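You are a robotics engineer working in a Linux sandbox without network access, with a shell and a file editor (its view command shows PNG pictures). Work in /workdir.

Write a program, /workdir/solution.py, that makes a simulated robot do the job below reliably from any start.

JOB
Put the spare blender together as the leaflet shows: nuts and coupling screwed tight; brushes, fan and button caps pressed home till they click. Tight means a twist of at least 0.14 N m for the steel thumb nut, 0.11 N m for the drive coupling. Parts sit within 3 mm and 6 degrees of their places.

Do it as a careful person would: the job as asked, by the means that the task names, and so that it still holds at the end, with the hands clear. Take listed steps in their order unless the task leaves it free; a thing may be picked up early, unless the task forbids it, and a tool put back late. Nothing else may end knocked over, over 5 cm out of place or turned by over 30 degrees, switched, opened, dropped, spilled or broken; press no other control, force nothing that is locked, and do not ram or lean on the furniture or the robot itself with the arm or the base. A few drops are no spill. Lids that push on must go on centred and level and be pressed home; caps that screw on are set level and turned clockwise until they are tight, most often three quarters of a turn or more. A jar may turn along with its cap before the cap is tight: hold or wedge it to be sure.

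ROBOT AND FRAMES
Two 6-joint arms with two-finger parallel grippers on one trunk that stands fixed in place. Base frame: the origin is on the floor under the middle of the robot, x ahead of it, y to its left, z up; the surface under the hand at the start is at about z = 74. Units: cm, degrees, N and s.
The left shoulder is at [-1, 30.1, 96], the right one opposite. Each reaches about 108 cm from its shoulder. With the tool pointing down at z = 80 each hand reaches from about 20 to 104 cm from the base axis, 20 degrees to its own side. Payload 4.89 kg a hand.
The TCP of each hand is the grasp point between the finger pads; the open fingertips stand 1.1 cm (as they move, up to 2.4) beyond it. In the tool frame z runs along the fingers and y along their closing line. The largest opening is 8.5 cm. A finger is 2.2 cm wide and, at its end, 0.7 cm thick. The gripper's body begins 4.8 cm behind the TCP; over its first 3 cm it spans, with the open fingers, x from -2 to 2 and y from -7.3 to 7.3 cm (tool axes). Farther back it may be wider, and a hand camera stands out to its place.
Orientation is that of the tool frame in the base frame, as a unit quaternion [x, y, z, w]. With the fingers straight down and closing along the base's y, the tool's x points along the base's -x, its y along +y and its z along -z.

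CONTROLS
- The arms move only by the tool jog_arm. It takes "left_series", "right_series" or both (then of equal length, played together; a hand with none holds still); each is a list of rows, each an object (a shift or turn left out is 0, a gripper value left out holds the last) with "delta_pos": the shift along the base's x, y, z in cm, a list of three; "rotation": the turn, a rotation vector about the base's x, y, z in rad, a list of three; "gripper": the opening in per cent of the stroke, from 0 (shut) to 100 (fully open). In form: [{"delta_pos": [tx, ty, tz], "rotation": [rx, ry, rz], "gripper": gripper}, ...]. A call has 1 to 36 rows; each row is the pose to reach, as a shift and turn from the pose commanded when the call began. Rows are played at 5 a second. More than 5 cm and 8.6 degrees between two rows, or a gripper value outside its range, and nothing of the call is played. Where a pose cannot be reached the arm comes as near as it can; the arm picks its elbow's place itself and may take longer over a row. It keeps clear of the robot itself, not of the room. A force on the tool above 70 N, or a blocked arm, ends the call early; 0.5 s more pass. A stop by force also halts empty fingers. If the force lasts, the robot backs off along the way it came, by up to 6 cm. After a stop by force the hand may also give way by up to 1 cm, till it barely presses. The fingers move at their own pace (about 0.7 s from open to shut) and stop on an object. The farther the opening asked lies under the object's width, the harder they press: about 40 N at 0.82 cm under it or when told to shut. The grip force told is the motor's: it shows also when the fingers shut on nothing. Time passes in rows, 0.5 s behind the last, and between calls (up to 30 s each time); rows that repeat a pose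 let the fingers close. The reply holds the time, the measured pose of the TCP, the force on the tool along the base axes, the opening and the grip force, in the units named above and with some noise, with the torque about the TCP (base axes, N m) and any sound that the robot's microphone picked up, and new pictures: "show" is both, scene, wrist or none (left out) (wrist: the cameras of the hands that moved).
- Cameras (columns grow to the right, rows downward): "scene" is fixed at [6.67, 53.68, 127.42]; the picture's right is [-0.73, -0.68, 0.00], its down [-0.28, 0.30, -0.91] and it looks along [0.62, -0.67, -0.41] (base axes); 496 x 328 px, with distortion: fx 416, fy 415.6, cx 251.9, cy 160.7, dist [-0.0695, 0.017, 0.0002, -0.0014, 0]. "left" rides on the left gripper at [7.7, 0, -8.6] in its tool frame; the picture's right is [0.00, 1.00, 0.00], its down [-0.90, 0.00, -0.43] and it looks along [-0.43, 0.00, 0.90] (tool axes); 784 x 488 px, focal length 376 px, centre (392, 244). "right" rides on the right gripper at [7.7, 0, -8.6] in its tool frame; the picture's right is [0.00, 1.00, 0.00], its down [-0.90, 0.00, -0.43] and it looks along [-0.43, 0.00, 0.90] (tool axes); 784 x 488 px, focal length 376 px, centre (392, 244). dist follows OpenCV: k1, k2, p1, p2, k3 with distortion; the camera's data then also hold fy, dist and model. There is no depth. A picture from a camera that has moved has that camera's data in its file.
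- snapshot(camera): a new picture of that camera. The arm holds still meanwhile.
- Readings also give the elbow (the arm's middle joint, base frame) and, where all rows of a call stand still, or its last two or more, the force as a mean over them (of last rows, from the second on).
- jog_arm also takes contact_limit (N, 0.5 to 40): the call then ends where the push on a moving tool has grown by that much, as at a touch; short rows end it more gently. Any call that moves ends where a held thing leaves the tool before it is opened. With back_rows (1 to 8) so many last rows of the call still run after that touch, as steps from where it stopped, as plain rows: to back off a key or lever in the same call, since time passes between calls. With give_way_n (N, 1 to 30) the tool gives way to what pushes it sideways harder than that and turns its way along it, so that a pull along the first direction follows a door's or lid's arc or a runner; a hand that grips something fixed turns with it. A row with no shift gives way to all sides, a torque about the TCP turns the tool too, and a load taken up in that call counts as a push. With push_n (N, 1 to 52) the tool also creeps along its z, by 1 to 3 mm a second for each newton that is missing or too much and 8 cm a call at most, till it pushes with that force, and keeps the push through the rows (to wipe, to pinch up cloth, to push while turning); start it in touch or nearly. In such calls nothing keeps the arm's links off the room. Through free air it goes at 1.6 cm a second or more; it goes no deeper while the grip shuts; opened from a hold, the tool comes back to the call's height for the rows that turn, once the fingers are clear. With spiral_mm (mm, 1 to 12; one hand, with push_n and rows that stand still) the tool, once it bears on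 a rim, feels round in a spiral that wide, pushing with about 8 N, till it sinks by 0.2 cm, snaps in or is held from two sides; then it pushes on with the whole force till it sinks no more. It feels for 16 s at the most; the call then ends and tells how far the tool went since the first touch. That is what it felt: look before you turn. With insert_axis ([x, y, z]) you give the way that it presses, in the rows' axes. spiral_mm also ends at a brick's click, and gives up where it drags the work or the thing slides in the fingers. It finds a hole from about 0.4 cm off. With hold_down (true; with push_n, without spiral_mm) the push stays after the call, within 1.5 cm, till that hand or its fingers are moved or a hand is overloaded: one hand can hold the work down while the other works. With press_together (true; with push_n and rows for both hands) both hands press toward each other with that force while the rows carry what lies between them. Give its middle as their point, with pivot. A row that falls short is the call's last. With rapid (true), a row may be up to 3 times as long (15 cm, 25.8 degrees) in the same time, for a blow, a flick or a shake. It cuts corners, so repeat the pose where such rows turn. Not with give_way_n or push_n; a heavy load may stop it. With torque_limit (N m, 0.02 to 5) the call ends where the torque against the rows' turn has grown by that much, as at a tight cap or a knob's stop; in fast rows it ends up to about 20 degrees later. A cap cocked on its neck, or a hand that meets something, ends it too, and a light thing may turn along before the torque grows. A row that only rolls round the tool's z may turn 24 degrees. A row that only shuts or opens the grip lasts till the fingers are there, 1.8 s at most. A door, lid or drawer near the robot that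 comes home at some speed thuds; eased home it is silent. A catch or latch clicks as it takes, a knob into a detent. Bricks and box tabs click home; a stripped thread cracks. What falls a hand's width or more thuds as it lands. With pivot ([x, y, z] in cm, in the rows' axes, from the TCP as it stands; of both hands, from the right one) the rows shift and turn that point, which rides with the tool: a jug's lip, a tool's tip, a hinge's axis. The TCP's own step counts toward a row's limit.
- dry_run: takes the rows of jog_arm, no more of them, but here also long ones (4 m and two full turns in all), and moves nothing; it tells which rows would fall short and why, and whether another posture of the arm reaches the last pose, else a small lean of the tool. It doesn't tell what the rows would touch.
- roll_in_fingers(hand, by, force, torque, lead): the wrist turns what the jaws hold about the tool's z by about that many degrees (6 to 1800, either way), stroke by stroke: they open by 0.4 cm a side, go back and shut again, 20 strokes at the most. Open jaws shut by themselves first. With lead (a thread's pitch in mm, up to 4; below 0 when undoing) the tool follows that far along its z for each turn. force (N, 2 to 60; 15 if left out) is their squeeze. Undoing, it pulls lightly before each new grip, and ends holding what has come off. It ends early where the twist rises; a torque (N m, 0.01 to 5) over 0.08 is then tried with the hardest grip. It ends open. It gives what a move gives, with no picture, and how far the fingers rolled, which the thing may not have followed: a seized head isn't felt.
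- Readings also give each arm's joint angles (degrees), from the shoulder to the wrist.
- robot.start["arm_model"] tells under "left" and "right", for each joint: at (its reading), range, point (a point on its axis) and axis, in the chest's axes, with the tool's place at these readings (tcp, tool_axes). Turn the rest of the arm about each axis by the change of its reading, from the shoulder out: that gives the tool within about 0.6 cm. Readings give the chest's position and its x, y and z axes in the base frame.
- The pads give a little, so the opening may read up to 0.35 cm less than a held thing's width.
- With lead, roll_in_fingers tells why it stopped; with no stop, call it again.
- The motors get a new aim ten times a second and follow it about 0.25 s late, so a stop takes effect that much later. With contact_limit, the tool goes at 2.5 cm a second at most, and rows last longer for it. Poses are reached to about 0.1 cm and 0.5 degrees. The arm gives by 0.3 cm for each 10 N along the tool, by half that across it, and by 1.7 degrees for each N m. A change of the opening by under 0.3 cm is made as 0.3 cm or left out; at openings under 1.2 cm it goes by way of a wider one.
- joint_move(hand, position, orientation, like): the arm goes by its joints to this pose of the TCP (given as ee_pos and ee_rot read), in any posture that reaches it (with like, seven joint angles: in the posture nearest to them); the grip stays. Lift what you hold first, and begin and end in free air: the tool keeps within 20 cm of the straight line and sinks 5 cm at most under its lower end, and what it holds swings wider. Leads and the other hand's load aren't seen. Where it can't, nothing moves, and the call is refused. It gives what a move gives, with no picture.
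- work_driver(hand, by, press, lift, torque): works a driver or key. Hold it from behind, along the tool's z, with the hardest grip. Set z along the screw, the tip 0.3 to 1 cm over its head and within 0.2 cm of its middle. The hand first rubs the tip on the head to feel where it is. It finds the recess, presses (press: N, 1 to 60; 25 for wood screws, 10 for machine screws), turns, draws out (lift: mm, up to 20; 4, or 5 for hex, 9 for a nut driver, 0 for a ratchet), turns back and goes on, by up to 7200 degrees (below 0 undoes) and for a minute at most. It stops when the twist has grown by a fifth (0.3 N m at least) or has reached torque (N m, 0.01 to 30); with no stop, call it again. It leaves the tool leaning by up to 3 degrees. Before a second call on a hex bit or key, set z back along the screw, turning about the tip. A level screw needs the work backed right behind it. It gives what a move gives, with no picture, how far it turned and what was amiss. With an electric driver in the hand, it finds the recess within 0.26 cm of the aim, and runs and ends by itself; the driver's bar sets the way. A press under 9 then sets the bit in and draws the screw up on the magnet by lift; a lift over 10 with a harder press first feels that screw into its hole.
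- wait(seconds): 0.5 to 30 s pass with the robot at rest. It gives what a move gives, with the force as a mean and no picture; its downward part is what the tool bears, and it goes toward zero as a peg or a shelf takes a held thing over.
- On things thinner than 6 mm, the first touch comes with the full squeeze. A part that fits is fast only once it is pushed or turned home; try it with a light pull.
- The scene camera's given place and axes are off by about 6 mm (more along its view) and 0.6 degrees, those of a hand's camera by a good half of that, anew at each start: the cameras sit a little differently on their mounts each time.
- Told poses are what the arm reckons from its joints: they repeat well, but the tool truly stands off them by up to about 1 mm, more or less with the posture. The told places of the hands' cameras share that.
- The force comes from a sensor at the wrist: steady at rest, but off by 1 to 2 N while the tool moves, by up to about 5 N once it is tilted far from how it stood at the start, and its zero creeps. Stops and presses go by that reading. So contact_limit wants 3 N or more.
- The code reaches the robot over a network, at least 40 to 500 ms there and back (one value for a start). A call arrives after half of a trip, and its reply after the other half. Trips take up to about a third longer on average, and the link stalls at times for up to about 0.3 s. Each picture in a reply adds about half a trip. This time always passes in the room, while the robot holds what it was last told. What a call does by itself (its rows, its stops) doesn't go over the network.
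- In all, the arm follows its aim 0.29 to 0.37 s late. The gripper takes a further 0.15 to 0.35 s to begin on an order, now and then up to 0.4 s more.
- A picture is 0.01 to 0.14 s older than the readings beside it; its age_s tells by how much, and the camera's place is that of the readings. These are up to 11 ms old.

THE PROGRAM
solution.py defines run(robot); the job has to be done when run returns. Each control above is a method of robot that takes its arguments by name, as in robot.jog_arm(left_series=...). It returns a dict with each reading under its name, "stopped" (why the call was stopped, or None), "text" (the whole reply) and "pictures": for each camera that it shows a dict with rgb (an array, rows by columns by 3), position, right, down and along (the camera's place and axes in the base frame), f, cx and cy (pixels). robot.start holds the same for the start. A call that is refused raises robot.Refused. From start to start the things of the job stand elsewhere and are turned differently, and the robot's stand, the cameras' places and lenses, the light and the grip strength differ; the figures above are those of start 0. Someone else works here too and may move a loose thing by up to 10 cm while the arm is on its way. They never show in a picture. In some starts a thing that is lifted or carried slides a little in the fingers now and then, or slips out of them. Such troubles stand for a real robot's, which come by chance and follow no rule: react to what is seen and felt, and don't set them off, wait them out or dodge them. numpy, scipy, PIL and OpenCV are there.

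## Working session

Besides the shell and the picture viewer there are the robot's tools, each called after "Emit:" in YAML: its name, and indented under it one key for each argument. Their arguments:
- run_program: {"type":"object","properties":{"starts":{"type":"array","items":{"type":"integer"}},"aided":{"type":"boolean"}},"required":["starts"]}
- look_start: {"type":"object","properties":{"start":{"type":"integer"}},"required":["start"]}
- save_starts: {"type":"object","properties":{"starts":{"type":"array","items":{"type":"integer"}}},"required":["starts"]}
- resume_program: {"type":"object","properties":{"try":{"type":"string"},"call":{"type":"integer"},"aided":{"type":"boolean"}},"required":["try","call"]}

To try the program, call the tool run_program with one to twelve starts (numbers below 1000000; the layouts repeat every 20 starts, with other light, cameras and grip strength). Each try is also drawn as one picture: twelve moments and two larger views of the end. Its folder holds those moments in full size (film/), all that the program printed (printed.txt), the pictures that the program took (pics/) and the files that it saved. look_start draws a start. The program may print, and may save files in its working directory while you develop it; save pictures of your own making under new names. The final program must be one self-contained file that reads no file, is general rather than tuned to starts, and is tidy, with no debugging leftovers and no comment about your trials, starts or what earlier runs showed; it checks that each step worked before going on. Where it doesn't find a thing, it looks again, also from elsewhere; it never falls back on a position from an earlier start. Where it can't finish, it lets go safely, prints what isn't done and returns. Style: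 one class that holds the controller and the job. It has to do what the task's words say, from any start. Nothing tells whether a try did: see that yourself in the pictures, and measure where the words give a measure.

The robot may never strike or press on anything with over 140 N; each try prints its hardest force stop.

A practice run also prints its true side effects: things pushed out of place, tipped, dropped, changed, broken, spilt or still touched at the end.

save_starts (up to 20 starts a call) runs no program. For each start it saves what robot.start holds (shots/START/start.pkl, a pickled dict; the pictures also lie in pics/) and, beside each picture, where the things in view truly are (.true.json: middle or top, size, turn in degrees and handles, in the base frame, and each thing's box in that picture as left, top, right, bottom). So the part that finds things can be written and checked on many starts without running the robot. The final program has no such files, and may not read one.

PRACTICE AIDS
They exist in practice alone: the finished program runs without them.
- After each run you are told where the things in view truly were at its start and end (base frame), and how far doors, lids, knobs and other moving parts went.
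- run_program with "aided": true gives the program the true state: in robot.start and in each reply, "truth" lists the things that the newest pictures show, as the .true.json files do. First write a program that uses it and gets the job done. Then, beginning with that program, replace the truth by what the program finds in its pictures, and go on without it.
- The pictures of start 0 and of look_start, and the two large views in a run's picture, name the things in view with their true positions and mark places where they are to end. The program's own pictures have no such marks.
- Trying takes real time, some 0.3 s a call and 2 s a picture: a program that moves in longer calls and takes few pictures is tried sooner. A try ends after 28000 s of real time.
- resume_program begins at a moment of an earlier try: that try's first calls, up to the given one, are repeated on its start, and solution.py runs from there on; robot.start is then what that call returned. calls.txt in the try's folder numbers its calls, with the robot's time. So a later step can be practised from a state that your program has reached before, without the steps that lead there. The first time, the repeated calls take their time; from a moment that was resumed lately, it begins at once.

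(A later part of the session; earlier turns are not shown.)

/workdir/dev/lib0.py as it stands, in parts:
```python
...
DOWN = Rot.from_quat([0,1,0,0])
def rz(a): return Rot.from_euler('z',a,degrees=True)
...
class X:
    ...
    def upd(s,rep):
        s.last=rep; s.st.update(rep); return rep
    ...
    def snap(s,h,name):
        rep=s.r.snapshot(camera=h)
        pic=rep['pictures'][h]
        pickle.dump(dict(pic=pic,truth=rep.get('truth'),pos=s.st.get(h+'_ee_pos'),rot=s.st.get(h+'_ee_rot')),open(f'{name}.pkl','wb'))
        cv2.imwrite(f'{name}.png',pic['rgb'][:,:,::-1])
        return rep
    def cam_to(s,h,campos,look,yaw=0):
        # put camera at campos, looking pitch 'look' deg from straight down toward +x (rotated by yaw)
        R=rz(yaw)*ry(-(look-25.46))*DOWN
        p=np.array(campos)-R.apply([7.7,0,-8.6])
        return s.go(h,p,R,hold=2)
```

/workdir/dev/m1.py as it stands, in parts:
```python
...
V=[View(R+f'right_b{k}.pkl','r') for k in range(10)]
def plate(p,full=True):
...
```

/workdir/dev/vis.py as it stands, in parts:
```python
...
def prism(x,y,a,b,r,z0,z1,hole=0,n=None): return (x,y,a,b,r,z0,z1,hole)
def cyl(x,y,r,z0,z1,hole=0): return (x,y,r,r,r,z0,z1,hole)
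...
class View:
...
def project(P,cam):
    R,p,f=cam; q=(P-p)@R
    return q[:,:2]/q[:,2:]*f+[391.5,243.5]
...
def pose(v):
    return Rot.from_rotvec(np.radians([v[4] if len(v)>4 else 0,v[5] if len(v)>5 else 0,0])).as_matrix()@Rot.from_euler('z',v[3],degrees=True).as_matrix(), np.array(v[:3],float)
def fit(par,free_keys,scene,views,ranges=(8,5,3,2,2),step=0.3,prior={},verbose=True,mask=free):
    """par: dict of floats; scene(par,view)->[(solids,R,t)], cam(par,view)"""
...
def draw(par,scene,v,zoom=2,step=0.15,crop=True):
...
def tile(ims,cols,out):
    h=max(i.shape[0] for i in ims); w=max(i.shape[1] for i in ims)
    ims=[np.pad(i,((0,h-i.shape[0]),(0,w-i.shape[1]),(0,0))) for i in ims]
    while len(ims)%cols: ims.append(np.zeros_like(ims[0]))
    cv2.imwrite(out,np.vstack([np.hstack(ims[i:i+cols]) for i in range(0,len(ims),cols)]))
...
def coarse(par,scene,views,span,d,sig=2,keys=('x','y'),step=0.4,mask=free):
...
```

View /workdir/view/a.png

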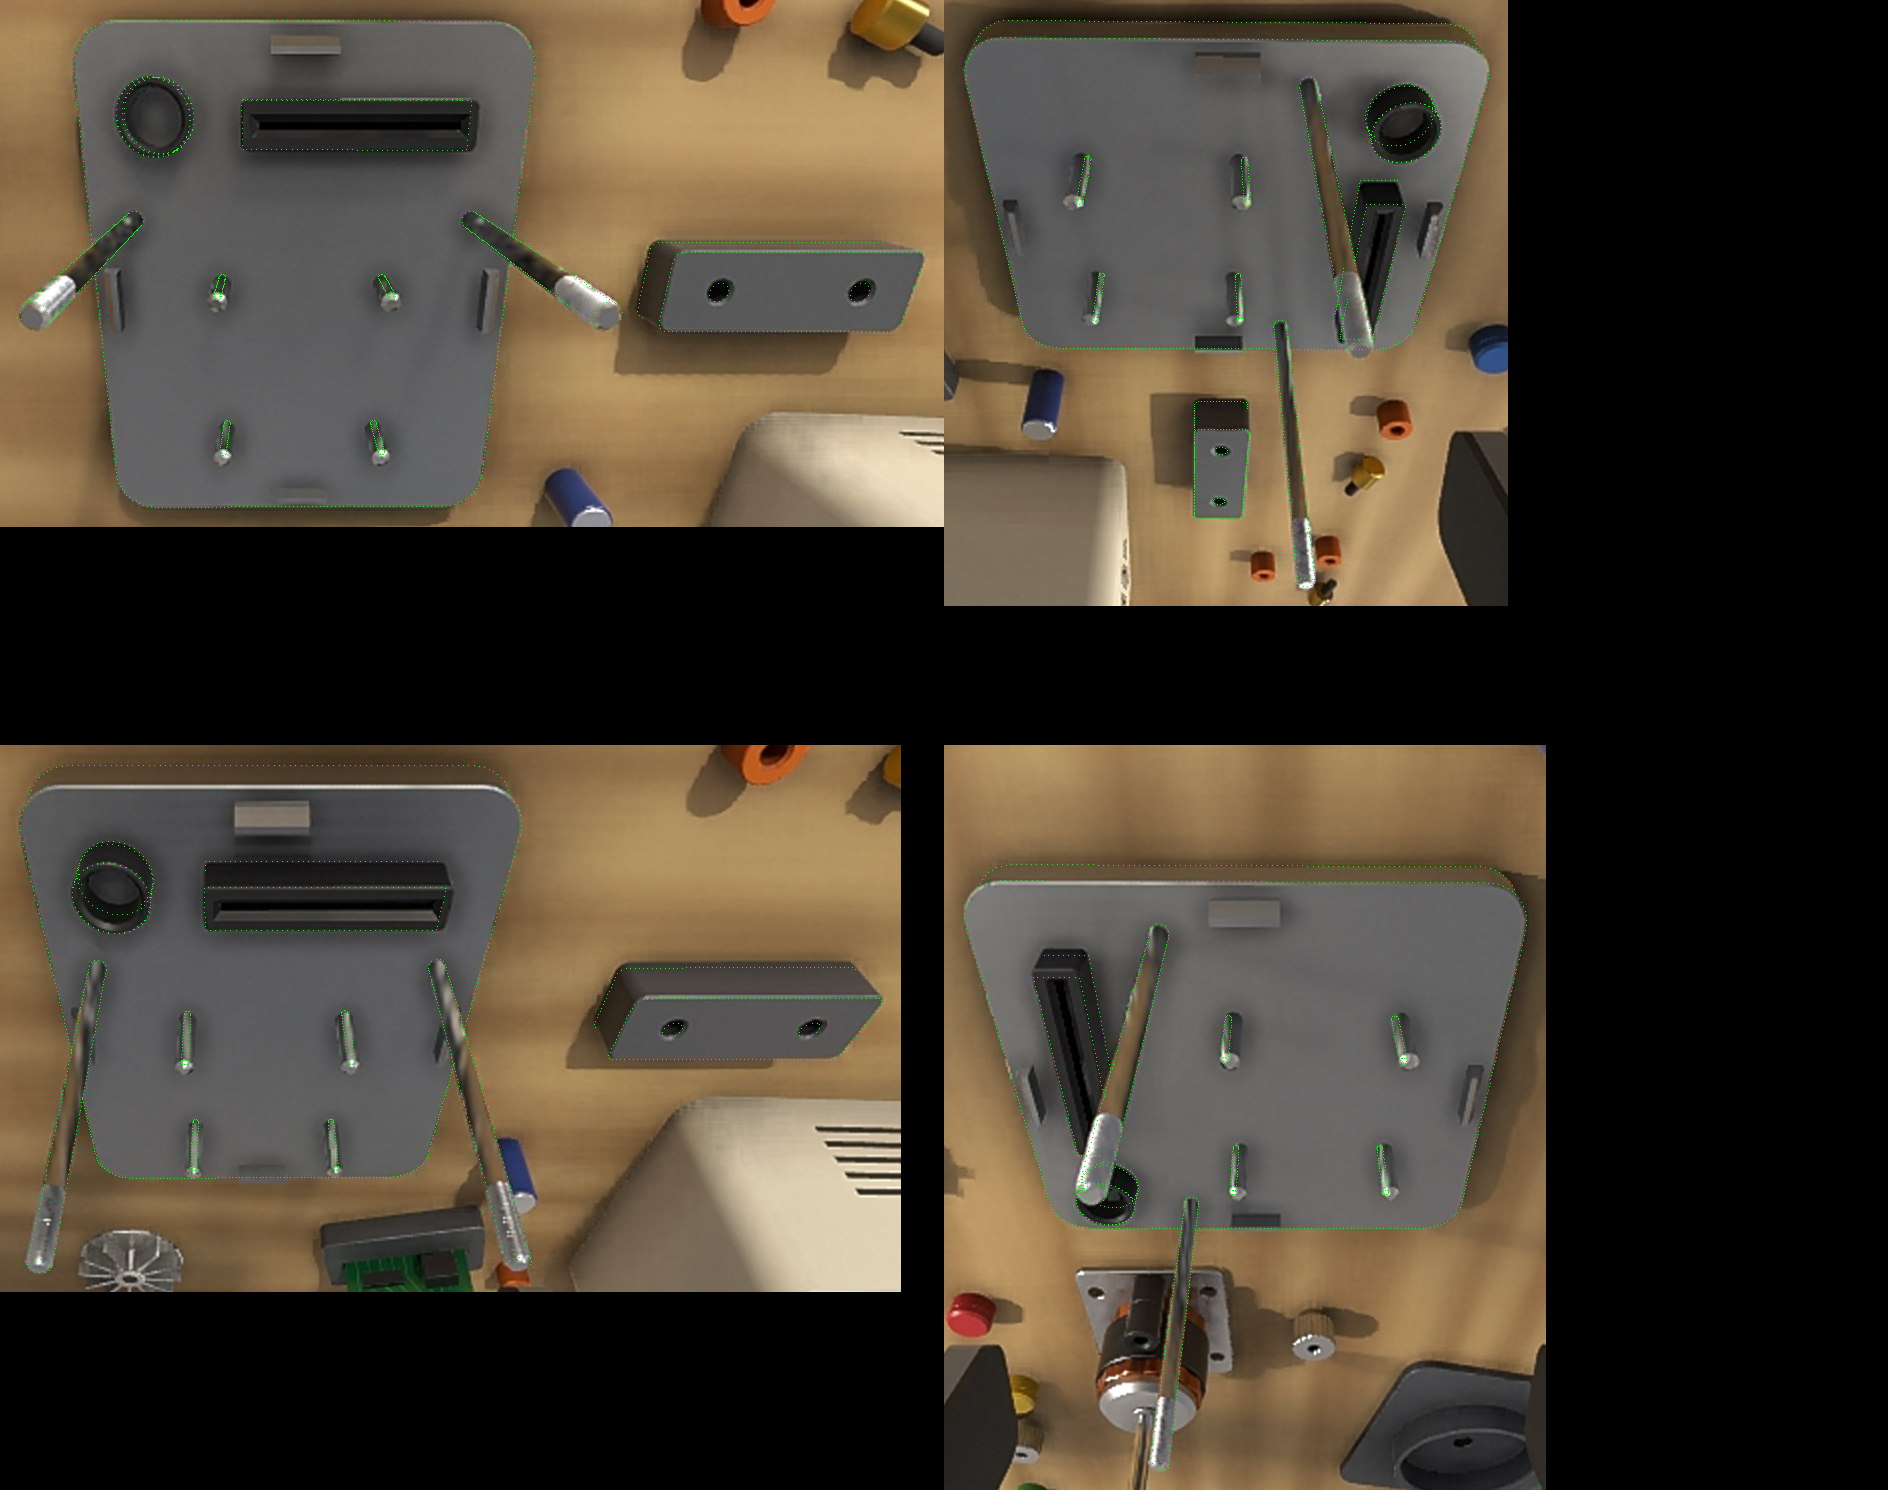

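```bash
cd /workdir; cat > dev/m3.py <<'E'
from m1 import *
par=pickle.load(open('dev/par1.pkl','rb'))
par.update(sr=.25,sh=2.6,ci=.85,la=.7,lb=3.4,ka=1.4,kb=4.2,kh=.4,th=1.4)
C=[f'r{i}' for i in range(6)]
sc=lambda p,v:[(plate(p),*pose([p['x'],p['y'],p['z'],p['a']]))]
par=fit(par,['x','y','z','a']+C+'r6 A B th cr sx sp sh rx ry rr rh cx cy co ch lx ly la lb lh kx ky ka kb kh kp kr'.split(),sc,V,ranges=(3,2,2),step=0.4)
pickle.dump(par,open('dev/par2.pkl','wb'))
for v in V:
    p=fit(par,['x','y','z','a'],sc,[v],ranges=(3,2,2),step=0.3,verbose=False); print(v.name,[round(p[k]-par[k],3) for k in 'xyza'])
L=[View(R+f'left_b{k}.pkl','l') for k in (10,11,12,13,14,16,17,19)]
Cl=[f'l{i}' for i in range(6)]
pl=fit(par,['x','y','z','a']+Cl,sc,L,ranges=(12,8,5,3,2,2),step=0.4)
for v in L:
    p=fit(pl,['x','y','z','a'],sc,[v],ranges=(3,2,2),step=0.3,verbose=False); print(v.name,[round(p[k]-pl[k],3) for k in 'xyza'])
pickle.dump(pl,open('dev/par2l.pkl','wb'))
p=dict(par); p.update({k:0 for k in C}); fit(p,['x','y','z','a']+C,sc,V[:5],ranges=(12,8,5,3,2,2),step=0.4)
p=dict(par); p.update({k:0 for k in C}); fit(p,['x','y','z','a']+C,sc,V[5:],ranges=(12,8,5,3,2,2),step=0.4)
E
time python3 dev/m3.py
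```

```text
med res 0.36 0.30 0.31 0.32 0.29 0.37 0.37 0.40 0.32 0.37
{'x': 58.923, 'y': -16.976, 'z': 75.529, 'a': -0.187, 'r0': 0.266, 'r1': 0.142, 'r2': -0.196, 'r3': -0.277, 'r4': 0.262, 'r5': 0.063, 'r6': -0.312, 'A': 8.307, 'B': 6.994, 'th': 1.237, 'cr': 1.448, 'sx': 2.188, 'sp': 2.7, 'sh': 2.422, 'rx': -2.593, 'ry': 5.503, 'rr': 0.274, 'rh': 11.379, 'cx': -5.696, 'cy': -4.51, 'co': 1.078, 'ch': 1.212, 'lx': -5.511, 'ly': 1.601, 'la': 0.668, 'lb': 3.482, 'lh': 1.427, 'kx': -0.324, 'ky': 16.513, 'ka': 1.396, 'kb': 4.174, 'kh': 0.408, 'kp': 2.402, 'kr': 0.328}
runs/005_start2/right_b0.pkl [np.float64(0.012), np.float64(-0.005), np.float64(-0.016), np.float64(0.023)]
runs/005_start2/right_b1.pkl [np.float64(0.005), np.float64(0.005), np.float64(-0.017), np.float64(0.037)]
runs/005_start2/right_b2.pkl [np.float64(0.006), np.float64(-0.011), np.float64(0.006), np.float64(0.014)]
runs/005_start2/right_b3.pkl [np.float64(-0.005), np.float64(0.009), np.float64(0.006), np.float64(-0.043)]
runs/005_start2/right_b4.pkl [np.float64(0.012), np.float64(-0.012), np.float64(0.027), np.float64(-0.061)]
runs/005_start2/right_b5.pkl [np.float64(0.0), np.float64(-0.011), np.float64(0.025), np.float64(-0.063)]
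runs/005_start2/right_b6.pkl [np.float64(-0.004), np.float64(-0.01), np.float64(-0.003), np.float64(0.022)]
runs/005_start2/right_b7.pkl [np.float64(-0.021), np.float64(-0.008), np.float64(-0.006), np.float64(-0.023)]
runs/005_start2/right_b8.pkl [np.float64(-0.003), np.float64(0.014), np.float64(-0.022), np.float64(0.013)]
runs/005_start2/right_b9.pkl [np.float64(-0.008), np.float64(0.01), np.float64(0.002), np.float64(0.079)]
med res 0.41 0.33 0.36 0.38 0.29 0.48 0.41 0.36
{'x': 58.94, 'y': -17.063, 'z': 75.514, 'a': -0.171, 'l0': 0.154, 'l1': 0.203, 'l2': 0.043, 'l3': 0.119, 'l4': -0.145, 'l5': 0.27}
runs/005_start2/left_b10.pkl [np.float64(-0.006), np.float64(0.025), np.float64(-0.013), np.float64(0.079)]
runs/005_start2/left_b11.pkl [np.float64(0.01), np.float64(0.008), np.float64(0.006), np.float64(0.063)]
runs/005_start2/left_b12.pkl [np.float64(0.025), np.float64(-0.002), np.float64(-0.006), np.float64(0.063)]
runs/005_start2/left_b13.pkl [np.float64(-0.02), np.float64(0.02), np.float64(-0.013), np.float64(-0.023)]
runs/005_start2/left_b14.pkl [np.float64(0.002), np.float64(-0.013), np.float64(0.003), np.float64(-0.068)]
runs/005_start2/left_b16.pkl [np.float64(-0.01), np.float64(-0.026), np.float64(0.011), np.float64(-0.001)]
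runs/005_start2/left_b17.pkl [np.float64(-0.008), np.float64(0.006), np.float64(0.022), np.float64(-0.084)]
runs/005_start2/left_b19.pkl [np.float64(-0.005), np.float64(0.018), np.float64(-0.033), np.float64(-0.049)]
med res 0.31 0.32 0.35 0.31 0.29
{'x': 58.882, 'y': -17.025, 'z': 74.624, 'a': 2.757, 'r0': -0.19, 'r1': -0.273, 'r2': 0.62, 'r3': -0.323, 'r4': 1.655, 'r5': -2.567}
med res 0.36 0.36 0.36 0.34 0.35
{'x': 58.913, 'y': -16.97, 'z': 75.522, 'a': -0.238, 'r0': 0.285, 'r1': 0.135, 'r2': -0.194, 'r3': -0.276, 'r4': 0.23, 'r5': 0.1}
real	0m45.352s
user	0m52.691s
sys	0m0.845s
```

```bash
cd /workdir; cat > dev/m4.py <<'E'
from m1 import *
base=pickle.load(open('dev/par2l.pkl','rb'))
cal={k:v for k,v in base.items() if k[0] in'rl' and k[1:].isdigit()}
def go(name,model,init,fr,views,ranges=(6,4,3,2,2),step=0.15,span=0.6):
    p=dict(cal); p.update(init); p.setdefault('u',0); p.setdefault('v',0)
    sc=lambda p,v:[(model(p),*pose([p['x'],p['y'],p['z'],p['a'],p['u'],p['v']]))]
    p,s=coarse(p,sc,views,span,0.1,step=step); print(name,'score',round(s,2))
    p=fit(p,['x','y']+fr.split(),sc,views,ranges=ranges,step=step,prior={k:0.3 for k in fr.split() if k not in 'auv'})
    return p,sc
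W=lambda n,ks,h='r':[View(R+f'{n}{k}.pkl',h) for k in ks]
if __name__=='__main__':
    def motor(p):
        return [prism(0,0,p['A'],p['B'],p['cr'],0,p['th'])]+[cyl(i*p['sp'],j*p['sp'],p['hr'],0,p['th'],1) for i in(-1,1) for j in(-1,1)]+\
        [cyl(0,0,p['br'],p['b0'],p['b1']),cyl(0,0,p['wr'],p['th'],p['w1']),cyl(0,0,p['cr2'],p['w1'],p['c1']),cyl(0,0,p['cr3'],p['c1'],p['c2']),cyl(0,0,p['sr'],p['c2'],p['sh'])]+\
        [cyl(i*p['hx'],0,p['ho'],p['th'],p['hh']) for i in(-1,1)]+[cyl(i*p['hx'],0,p['hi'],p['hh']-1.5,p['hh'],1) for i in(-1,1)]
    Vm=W('motor',range(4))+[V[0],V[2],V[6],V[7],V[8],V[9]]
    p,sc=go('motor',motor,dict(x=53.8,y=-32.2,z=74,a=91,A=4.2,B=3.5,cr=.5,th=.3,sp=2.7,hr=.33,br=2.4,b0=1.5,b1=3.8,wr=2.2,w1=4.6,cr2=2.0,c1=5.2,cr3=1.75,c2=5.5,sr=.4,sh=10.3,hx=3.2,ho=.7,hh=3.6,hi=.33),'a A B cr th sp hr br b0 b1 wr w1 cr2 c1 cr3 c2 sr sh hx ho hh hi',Vm,ranges=(8,6,4,3,2),step=0.25)
    tile([draw(p,sc,v,3) for v in [Vm[i] for i in(0,1,4,5,6,7)]],3,'view/a.png')
E
time python3 dev/m4.py
```

```text
motor score 0.4
med res 0.23 0.63 0.95 0.55 0.33 0.27 0.52 0.40 0.39 0.43
{'x': 53.74, 'y': -32.21, 'a': 90.608, 'A': 4.189, 'B': 3.455, 'cr': 0.576, 'th': 0.366, 'sp': 2.705, 'hr': 0.364, 'br': 2.565, 'b0': 1.383, 'b1': 4.065, 'wr': 2.206, 'w1': 5.09, 'cr2': 2.208, 'c1': 5.096, 'cr3': 1.885, 'c2': 5.438, 'sr': 0.387, 'sh': 10.188, 'hx': 3.337, 'ho': 0.751, 'hh': 3.729, 'hi': 0.325}
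real	0m24.728s
user	0m26.850s
sys	0m0.504s
```

View /workdir/view/a.png

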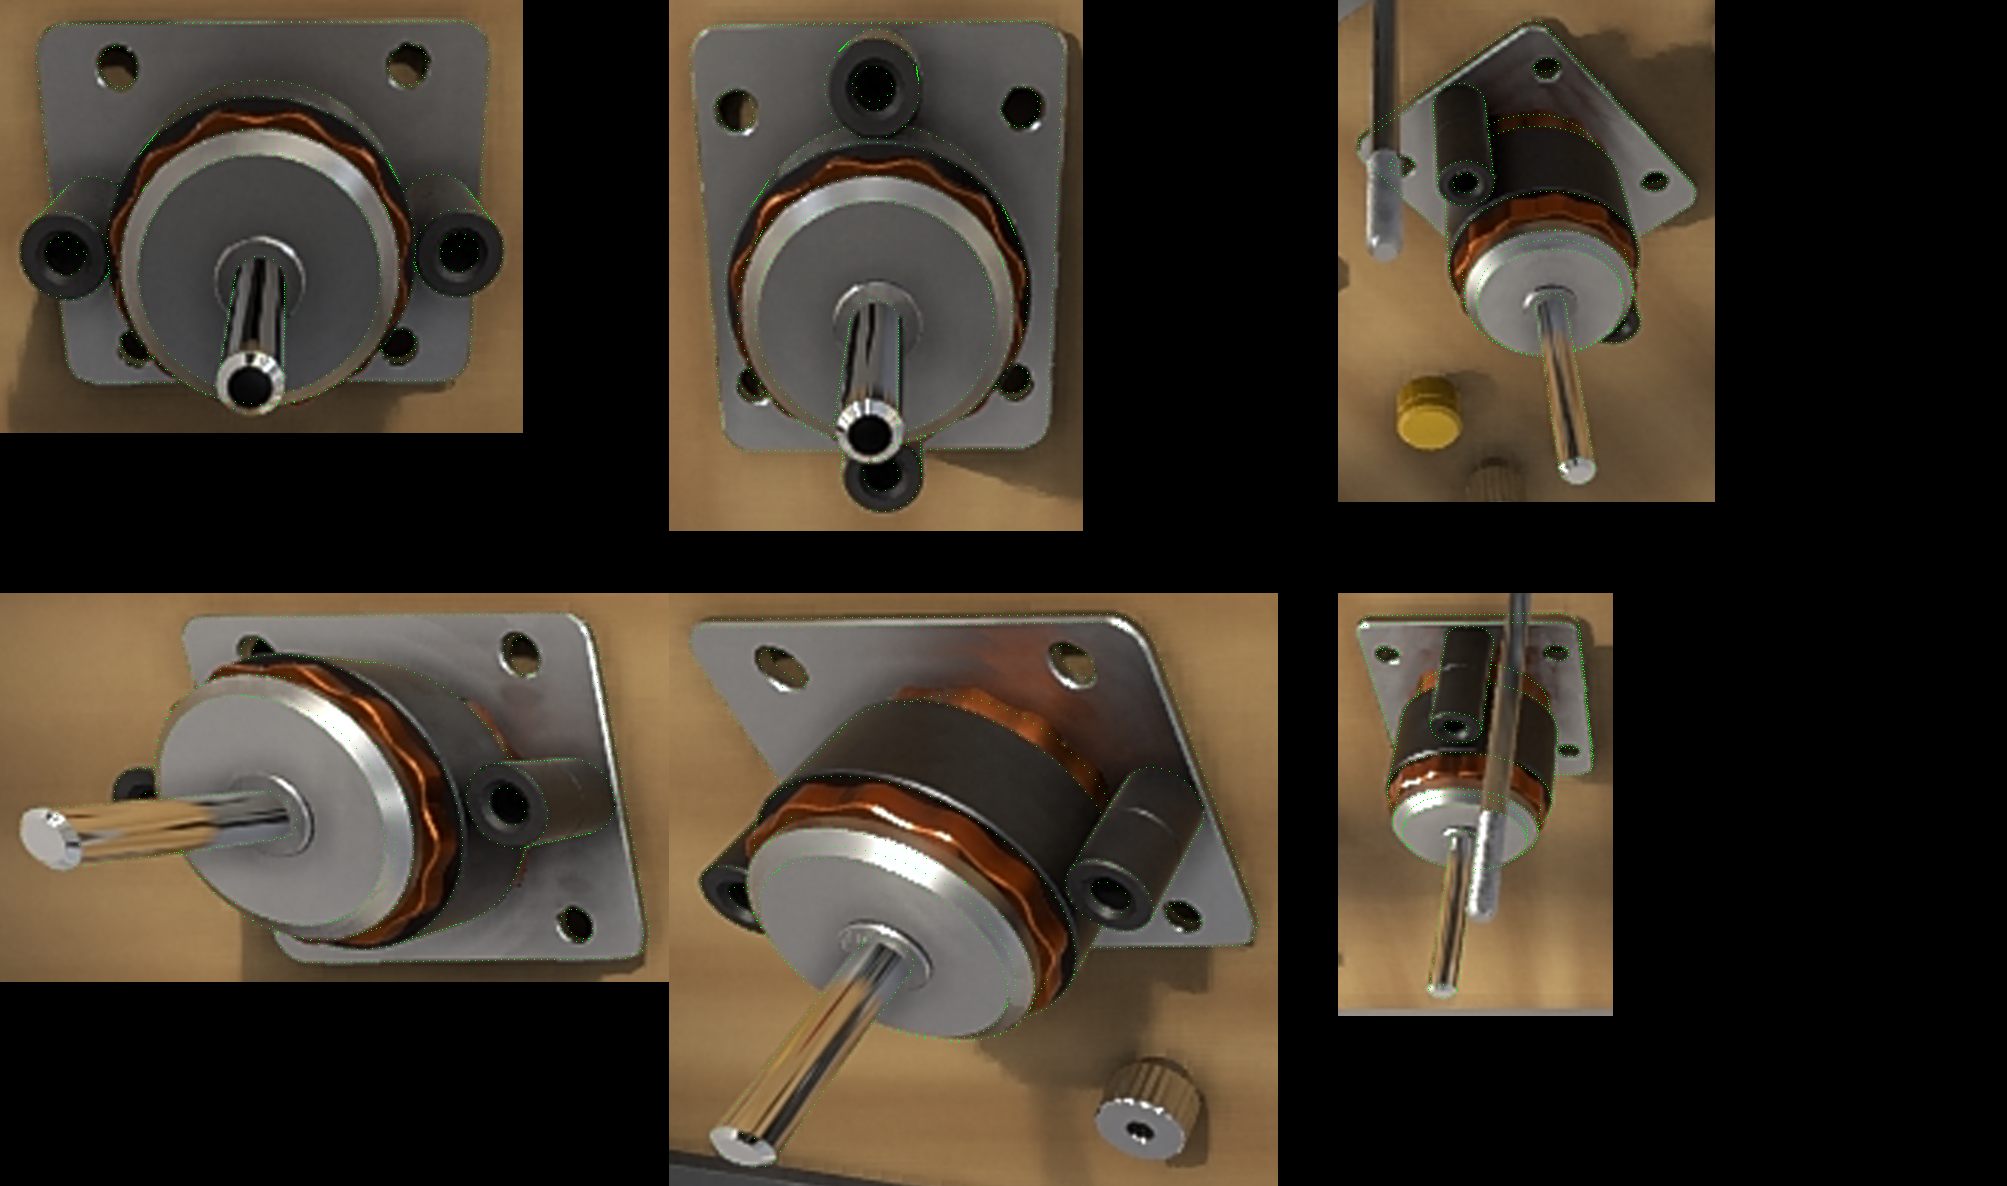

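```bash
cd /workdir; cat > dev/m5.py <<'E'
from m4 import *
Z=74.07; ims=[]
ring=lambda p:[cyl(0,0,p['r'],0,p['h']),cyl(0,0,p['hr'],0,p['h'],1)]
solid=lambda p:[cyl(0,0,p['r'],0,p['h'])]
def one(name,model,init,fr,views,z=4,**k):
    p,sc=go(name,model,dict(z=Z,a=0)|init,fr,views,**k); ims.extend([cv2.resize(draw(p,sc,v,z),(230,230)) for v in views[:2]]); return p
one('seal',ring,dict(x=41.8,y=-1.5,r=1.3,h=.9,hr=.45),'r h hr',W('seal',[0,2,1,3]))
one('coup',solid,dict(x=43.7,y=-21.5,r=1.5,h=1.3),'r h',W('coup',[0,2,1,3]))
one('mount',ring,dict(x=50,y=-3.9,r=.8,h=1.4,hr=.3),'r h hr',[V[6],V[0],V[2]]+W('brush',[0,2]))
one('nut',ring,dict(x=61.6,y=-31.9,r=1.03,h=2,hr=.3),'r h hr',W('motor',[1,2,0])+[V[6],V[2]])
one('capac',solid,dict(x=67.2,y=-6.2,r=.8,h=3.2),'r h',W('board',[0])+[V[1],V[2],V[3],V[5]])
one('cap',solid,dict(x=42.9,y=-51.2,r=1.1,h=1.2),'r h',W('motor',[1,2])+[V[1]])
one('fan',lambda p:[cyl(0,0,p['r'],0,p['t']),cyl(0,0,p['hub'],0,p['h']),cyl(0,0,p['hr'],0,p['h'],1)],dict(x=76,y=-23.8,r=2.7,t=.2,hub=.8,h=1.4,hr=.45),'r t hub h hr',W('fan',[0,1])+W('board',[0,3])+[V[0],V[5]])
one('brush',lambda p:[cyl(0,0,p['r'],1.45-p['h'],1.45),cyl(0,0,p['pr'],-p['l'],0.1)],dict(x=50.8,y=1.6,z=Z+.7,r=.7,h=1.3,pr=.3,l=1.45,u=90*np.cos(np.radians(-21)),v=90*np.sin(np.radians(-21))),'u v r h pr l',W('brush',[0,2,1,3]))
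tile(ims,8,'view/a.png')
def deck(p):
    return [prism(0,0,p['A'],p['B'],p['cr'],0,p['th']),cyl(p['cx'],0,p['ro'],p['th'],p['rh']),cyl(p['cx'],0,p['ri'],p['th']+.1,p['rh'],1),cyl(p['cx'],0,p['sr'],0,p['th'],1)]+[cyl(p['rx'],j*p['ry'],p['rr'],0,p['th'],1) for j in(-1,1)]+[cyl(p['bx'],j*p['bp'],p['br'],p['th'],p['th']) for j in(-1.5,-.5,.5,1.5)]+[cyl(p['bx'],j*p['bp'],p['pr'],p['th'],p['ph']) for j in(-1.5,-.5,.5,1.5)]
Vd=W('deck',[2])+W('motor',[1,2,3])+[V[0],V[1],V[2],V[6]]+W('fan',[0,1,2])
p,sc=go('deck',deck,dict(x=73.3,y=-44.3,z=Z,a=165,A=8.3,B=7,cr=1.5,th=.4,cx=2.2,ro=4.4,ri=4.0,rh=2.2,sr=.55,rx=-2.6,ry=5.5,rr=.4,bx=-5.7,bp=3.2,br=.95,pr=.28,ph=1.2),'a A B cr th cx ro ri rh sr rx ry rr bx bp br pr ph',Vd,step=.3)
ims=[draw(p,sc,v,2) for v in (Vd[0],Vd[1],Vd[4],Vd[9])]
hous=lambda p:[prism(0,0,p['A'],p['B'],p['cr'],0,p['h']),prism(0,0,p['A']-p['w'],p['B']-p['w'],p['cr']-p['w'],0,p['h'],1)]
Vh=W('hous',range(4),'l')
p,sc=go('hous',hous,dict(x=71.2,y=8.6,z=Z,a=88,A=8.3,B=7,cr=1.5,h=9.2,w=.3),'a A B cr h w',Vh,step=.5)
ims+=[draw(p,sc,v,1) for v in Vh[:2]]
tile(ims,3,'view/b.png')
E
time python3 dev/m5.py
```

```text
seal score 0.59
med res 0.24 0.39 0.17 0.35
{'x': 41.714, 'y': -1.49, 'r': 1.297, 'h': 0.787, 'hr': 0.421}
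coup score 0.51
med res 0.32 0.22 0.46 0.26
{'x': 43.661, 'y': -21.539, 'r': 1.492, 'h': 1.284}
mount score 0.52
med res 0.33 0.37 0.36 0.69 0.27
{'x': 49.922, 'y': -3.81, 'r': 0.791, 'h': 1.282, 'hr': 0.32}
nut score 0.41
med res 0.48 0.56 0.24 0.57 0.31
{'x': 61.497, 'y': -31.925, 'r': 1.036, 'h': 1.896, 'hr': 0.297}
capac score 0.56
med res 0.60 0.50 0.27 0.18 0.31
{'x': 67.116, 'y': -6.142, 'r': 0.725, 'h': 3.046}
cap score 0.16
med res 0.20
{'x': 42.768, 'y': -51.096, 'r': 1.014, 'h': 1.111}
fan score 0.28
med res 0.39 0.28 0.66 0.55 0.41 0.41
{'x': 75.937, 'y': -23.8, 'r': 2.721, 't': 0.003, 'hub': 0.805, 'h': 1.243, 'hr': 0.399}
brush score 0.36
med res 0.29 0.39 0.82 0.79
{'x': 50.747, 'y': 1.726, 'u': 86.449, 'v': -31.314, 'r': 0.671, 'h': 1.286, 'pr': 0.314, 'l': 1.295}
deck score 0.3
med res 0.93 0.43 0.43 0.32 0.18 0.26 0.19 0.46 0.51 0.30 0.42
{'x': 73.154, 'y': -44.258, 'a': 165.21, 'A': 8.31, 'B': 6.997, 'cr': 1.472, 'th': 0.47, 'cx': 2.185, 'ro': 4.398, 'ri': 3.981, 'rh': 2.04, 'sr': 0.555, 'rx': -2.629, 'ry': 5.508, 'rr': 0.338, 'bx': -5.864, 'bp': 3.194, 'br': 0.866, 'pr': 0.28, 'ph': 1.197}
hous score 0.48
med res 0.30 0.18 0.27 0.40
{'x': 71.18, 'y': 8.508, 'a': 87.47, 'A': 8.305, 'B': 7.003, 'cr': 1.444, 'h': 9.112, 'w': 0.38}
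real	0m34.885s
user	0m38.085s
sys	0m0.418s
```

View /workdir/view/a.png

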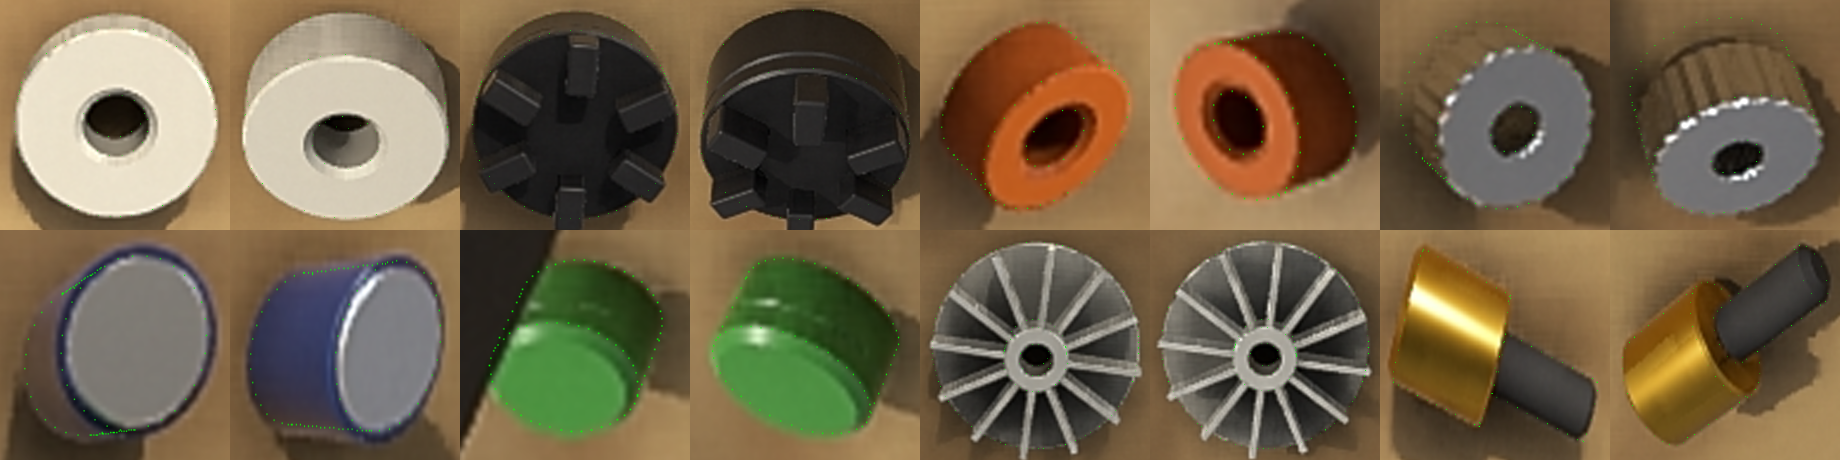

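View /workdir/view/b.png

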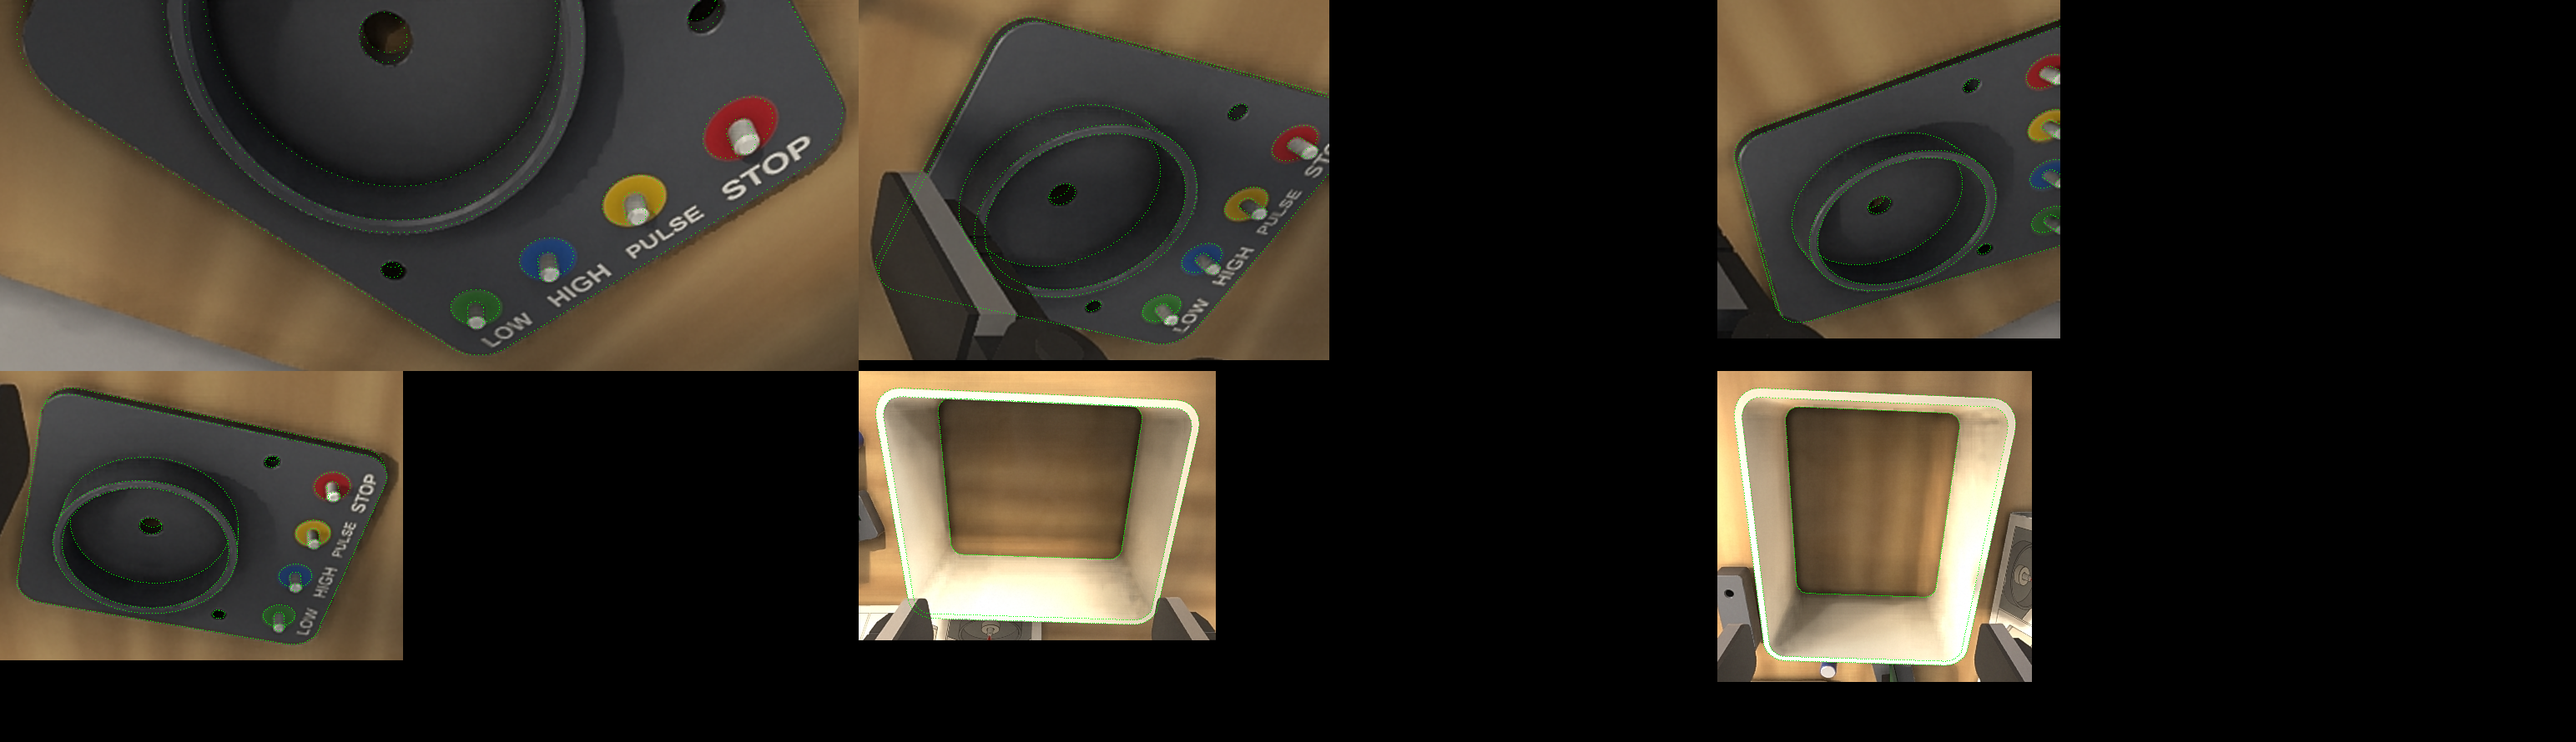

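```bash
cd /workdir
cat dev/lib0.py > solution.py; cat >> solution.py <<'E'
import os
def run(robot):
    x=X(robot)
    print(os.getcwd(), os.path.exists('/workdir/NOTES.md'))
    x.go('left',[45,30,105],DOWN)
    x.go('right',[45,-15,100],rz(0)*DOWN)
    x.go('left',[45,30,110],rz(-90)*DOWN)
    x.cam_to('left',[45,17,108],90,-90)
    for i,(yaw,w) in enumerate(((0,8.5),(90,8.5),(90,4),(90,2),(90,0),(0,0),(180-15,0))):
        x.go('right',[45,-15,100],rz(yaw)*DOWN,grip=w,hold=6)
        print(i,x.st['right_ee_pos'],x.st['right_ee_rot'],x.st['right_width'],x.st['right_grip_force'])
        x.snap('left',f'g{i}')
        if yaw==90: x.snap('right',f'f{i}')
    x.go('left',[45,30,110],rz(-90)*DOWN)
    x.go('right',[45,-15,100],rz(90)*DOWN); x.go('right',[42,-12,90],DOWN)
    for w in (8.5,6,4,2,0):
        x.go('right',[42,-12,78],DOWN,grip=w,hold=5)
        r=x.go('right',[42,-12,74.5],DOWN,step=0.15,contact_limit=4)
        print(w,r['right_width'],r['right_ee_pos'],r['right_wrist_force'],r['time'])
        r=x.upd(robot.wait(seconds=0.5)); print(r['right_ee_pos'],r['right_wrist_force'],r['right_mean force'],r['time'])
    print(r['text'])
    x.go('right',[48,-17,82],DOWN); x.go('right',[48,-17,77],DOWN)
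    r=x.go('right',[51,-17,77],DOWN,step=0.15,contact_limit=25); print(r['text'])
    x.go('right',[47,-17,77],DOWN)
    x.go('right',[47,-17,95],DOWN,grip=8.5)
    x.go('right',[60,-18,92],DOWN,hold=3)
    x.snap('right','after')
E
```

```text
(no output)
```

Emit:
run_program:
  starts: [2]

```text
start 2: the program ran to its end; ended at 89 s after 47 calls; force stops 0; side effects: none; picture: runs/006_start2/film.png
truly, at the start (base frame, cm): rubber mount middle [51.6, 9.9, 74.7], turned -118.0 degrees; rubber mount middle [50.0, -3.9, 74.7], turned 8.0 degrees; rubber mount middle [55.6, 12.0, 74.7], turned 82.0 degrees; rubber mount middle [77.1, -3.1, 74.7], turned -4.0 degrees; blender motor middle [53.8, -32.2, 79.1], turned 91.0 degrees; circuit board middle [73.4, -9.8, 77.0], turned -78.0 degrees; capacitor middle [67.2, -6.2, 75.6], turned 162.0 degrees; blender housing middle [71.2, 8.6, 78.6], turned 178.0 degrees; blender deck middle [73.3, -44.3, 75.1], turned 75.0 degrees; shaft seal middle [41.8, -1.5, 74.4], turned 65.0 degrees; carbon brush middle [50.8, 1.6, 74.7], turned 69.0 degrees; carbon brush middle [51.1, 15.6, 74.7], turned -107.0 degrees; cooling fan middle [76.0, -23.8, 74.7], turned -8.0 degrees; steel thumb nut middle [61.6, -31.9, 75.0], turned -147.0 degrees; steel thumb nut middle [44.7, -42.5, 75.0], turned -94.0 degrees; drive coupling middle [43.7, -21.5, 75.0], turned -64.0 degrees
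truly, at the end (base frame, cm): rubber mount middle [51.6, 9.9, 74.7], turned -118.0 degrees; rubber mount middle [50.0, -3.9, 74.7], turned 8.0 degrees; rubber mount middle [55.6, 12.0, 74.7], turned 82.0 degrees; blender motor middle [53.8, -32.2, 79.1], turned 91.0 degrees; circuit board middle [73.4, -9.8, 77.0], turned -78.0 degrees; capacitor middle [67.2, -6.2, 75.6], turned 162.0 degrees; blender housing middle [71.2, 8.6, 78.6], turned 178.0 degrees; blender deck middle [73.3, -44.3, 75.1], turned 75.0 degrees; shaft seal middle [41.8, -1.5, 74.4], turned 65.0 degrees; carbon brush middle [50.8, 1.6, 74.7], turned 69.0 degrees; carbon brush middle [51.1, 15.6, 74.7], turned -107.0 degrees; cooling fan middle [76.0, -23.8, 74.7], turned -8.0 degrees; steel thumb nut middle [61.6, -31.9, 75.0], turned -147.0 degrees; steel thumb nut middle [44.7, -42.5, 75.0], turned -94.0 degrees; drive coupling middle [43.7, -21.5, 75.0], turned -64.0 degrees; green button cap middle [42.9, -51.2, 74.6], turned -55.0 degrees
he row's line, as far along as the tool got
6 6.04 [41.99, -11.99, 75.87] [0.4, 0.2, 0.8] 57.1
[41.99, -11.99, 75.87] [0.0, 0.1, 0.6] [0.37, -0.05, 0.93] 58.2
stopped stopped in row 14 (right hand): the force on the tool changed by as much as was asked; the commanded pose now lies on the row's line, as far along as the tool got
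4 4.03 [41.98, -12.0, 76.23] [1.1, 0.4, 1.4] 63.6
[41.98, -12.0, 76.23] [0.8, 0.4, 1.5] [0.87, 0.13, 1.41] 64.6
stopped stopped in row 13 (right hand): the force on the tool changed by as much as was asked; the commanded pose now lies on the row's line, as far along as the tool got
2 2.05 [41.97, -12.0, 76.43] [0.6, 0.3, 0.3] 69.8
[41.97, -11.99, 76.43] [0.4, 0.5, 0.2] [0.78, 0.54, 0.29] 70.8
stopped stopped in row 13 (right hand): the force on the tool changed by as much as was asked; the commanded pose now lies on the row's line, as far along as the tool got
0 0.0 [42.07, -12.0, 76.38] [0.8, 0.6, -0.1] 76.0
[42.07, -12.0, 76.38] [0.8, 0.4, 0.1] [0.8, 0.59, -0.01] 77.0
time: 77.0
left_ee_pos: [44.96, 29.98, 109.97]
left_ee_rot: [0.707, 0.707, -0.001, 0.001]
left_wrist_force: [0.0, 0.2, 0.2]
left_mean force: [-0.08, -0.03, 0.2]
left_torque: [-0.03, -0.01, 0.0]
left_width: 8.51
left_grip_force: 0.0
left_joint angles: [-2.2, -14.5, 0.0, 108.8, 94.4, 89.9, -92.2]
left_elbow: [-4.6, 40.9, 137.2]
right_ee_pos: [42.07, -12.0, 76.38]
right_ee_rot: [0.0, 1.0, 0.0, 0.002]
right_wrist_force: [0.8, 0.4, 0.1]
right_mean force: [0.8, 0.59, -0.01]
right_torque: [-0.06, 0.11, 0.01]
right_width: 0.0
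right_grip_force: 29.4
right_joint angles: [23.2, 22.8, 0.0, 129.2, 152.3, 90.1, 23.2]
right_elbow: [20.9, -34.88, 135.2]
chest position: [0.01, 0.0, 96.0]
chest axes: [[1.0, 0.0, 0.0], [0.0, 1.0, 0.0], [0.0, 0.0, 1.0]]
time: 84.3
left_ee_pos: [44.94, 29.98, 109.98]
left_ee_rot: [0.707, 0.707, -0.001, 0.001]
left_wrist_force: [0.1, 0.0, 0.5]
left_torque: [-0.01, 0.0, -0.01]
left_width: 8.51
left_grip_force: 0.1
left_joint angles: [-2.2, -14.5, 0.0, 108.8, 94.4, 89.9, -92.2]
left_elbow: [-4.62, 40.89, 137.2]
right_ee_pos: [50.8, -17.04, 77.0]
right_ee_rot: [0.0, 1.0, -0.003, -0.002]
right_wrist_force: [-6.2, 0.1, 0.3]
right_torque: [-0.06, 0.09, 0.0]
right_width: 0.0
right_grip_force: 30.5
right_joint angles: [14.1, 25.9, 0.0, 121.5, 147.1, 90.3, 14.1]
right_elbow: [23.81, -36.81, 134.2]
right joints allow a turn about the tool's z of: [160.0, -190.0]
chest position: [0.0, 0.0, 96.0]
chest axes: [[1.0, 0.0, 0.0001], [0.0, 1.0, 0.0], [-0.0001, 0.0, 1.0]]
```

```bash
cd /workdir; R=runs/006_start2; head -14 $R/printed.txt | cut -c1-200; cat > dev/g1.py <<'E'
from m4 import *
R='runs/006_start2/'
ims=[]
for i in (0,1,3,4,5):
    v=View(R+f'g{i}.pkl','l'); cam=v.cam(np.array([cal[f'l{k}'] for k in range(7)]))
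    S=30
    xs=np.arange(-11,11,1/S); zs=np.arange(-20,4,1/S)
    X,Z=np.meshgrid(xs,zs); P=np.stack([45+X,np.full_like(X,-15),100-Z],-1)
    uv=project(P.reshape(-1,3),cam).reshape(*X.shape,2).astype('f4')
    im=cv2.remap(v.rgb[:,:,::-1],uv[...,0],uv[...,1],cv2.INTER_CUBIC); im=(255*(im/255.)**0.8).astype('u1')
    for k in range(-10,11,2): cv2.line(im,(int((k+11)*S),0),(int((k+11)*S),720),(0,0,255) if k==0 else (0,200,0),1); cv2.putText(im,str(k),(int((k+11)*S),715),0,.4,(255,0,0))
    for k in range(-20,4,2): cv2.line(im,(0,int((k+20)*S)),(660,int((k+20)*S)),(0,0,255) if k==0 else (0,200,0),1); cv2.putText(im,str(k),(0,int((k+20)*S)),0,.4,(255,0,0))
    ims.append(im)
ims.append(cv2.imread(R+'f3.png')[:,62:722])
tile(ims,3,'view/a.png')
v=View(R+'after.pkl','r'); p=pickle.load(open('dev/par2.pkl','rb'))
sc=lambda p,v:[(plate(p)[:-3],*pose([p['x'],p['y'],p['z'],p['a']]))]
p,s=coarse(p,sc,[v],3,0.1); fit(p,['x','y','z','a'],sc,[v])
E
python3 dev/g1.py
```

```text
/workdir/runs/006_start2 True
0 [45.06, -14.95, 100.07] [0.0, 1.0, 0.0, 0.0] 8.51 0.0
1 [45.02, -15.02, 99.97] [-0.706, 0.708, 0.001, -0.001] 8.51 0.0
2 [45.0, -15.04, 100.01] [0.707, -0.707, 0.001, -0.003] 4.03 0.0
3 [45.0, -15.03, 100.01] [-0.707, 0.707, 0.001, -0.001] 2.05 0.1
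4 [45.0, -15.03, 100.02] [-0.707, 0.707, 0.001, -0.001] 0.0 31.1
5 [44.96, -14.96, 100.0] [-0.002, 1.0, -0.002, -0.002] 0.0 30.5
6 [44.95, -14.95, 99.97] [0.992, -0.13, 0.002, 0.001] 0.0 30.7
stopped stopped in row 22 (right hand): the force on the tool changed by as much as was asked; the commanded pose now lies on the row's line, as far along as the tool got
8.5 8.51 [42.01, -11.97, 75.11] [0.5, 1.0, 0.8] 50.4
[42.02, -11.98, 75.12] [0.4, 0.2, 0.4] [0.44, 0.6, 0.47] 51.4
stopped stopped in row 16 (right hand): the force on the tool changed by as much as was asked; the commanded pose now lies on the row's line, as far along as the tool got
6 6.04 [41.99, -11.99, 75.87] [0.4, 0.2, 0.8] 57.1
[41.99, -11.99, 75.87] [0.0, 0.1, 0.6] [0.37, -0.05, 0.93] 58.2
med res 0.37
{'x': 60.119, 'y': -16.995, 'z': 75.507, 'a': -0.151}
```

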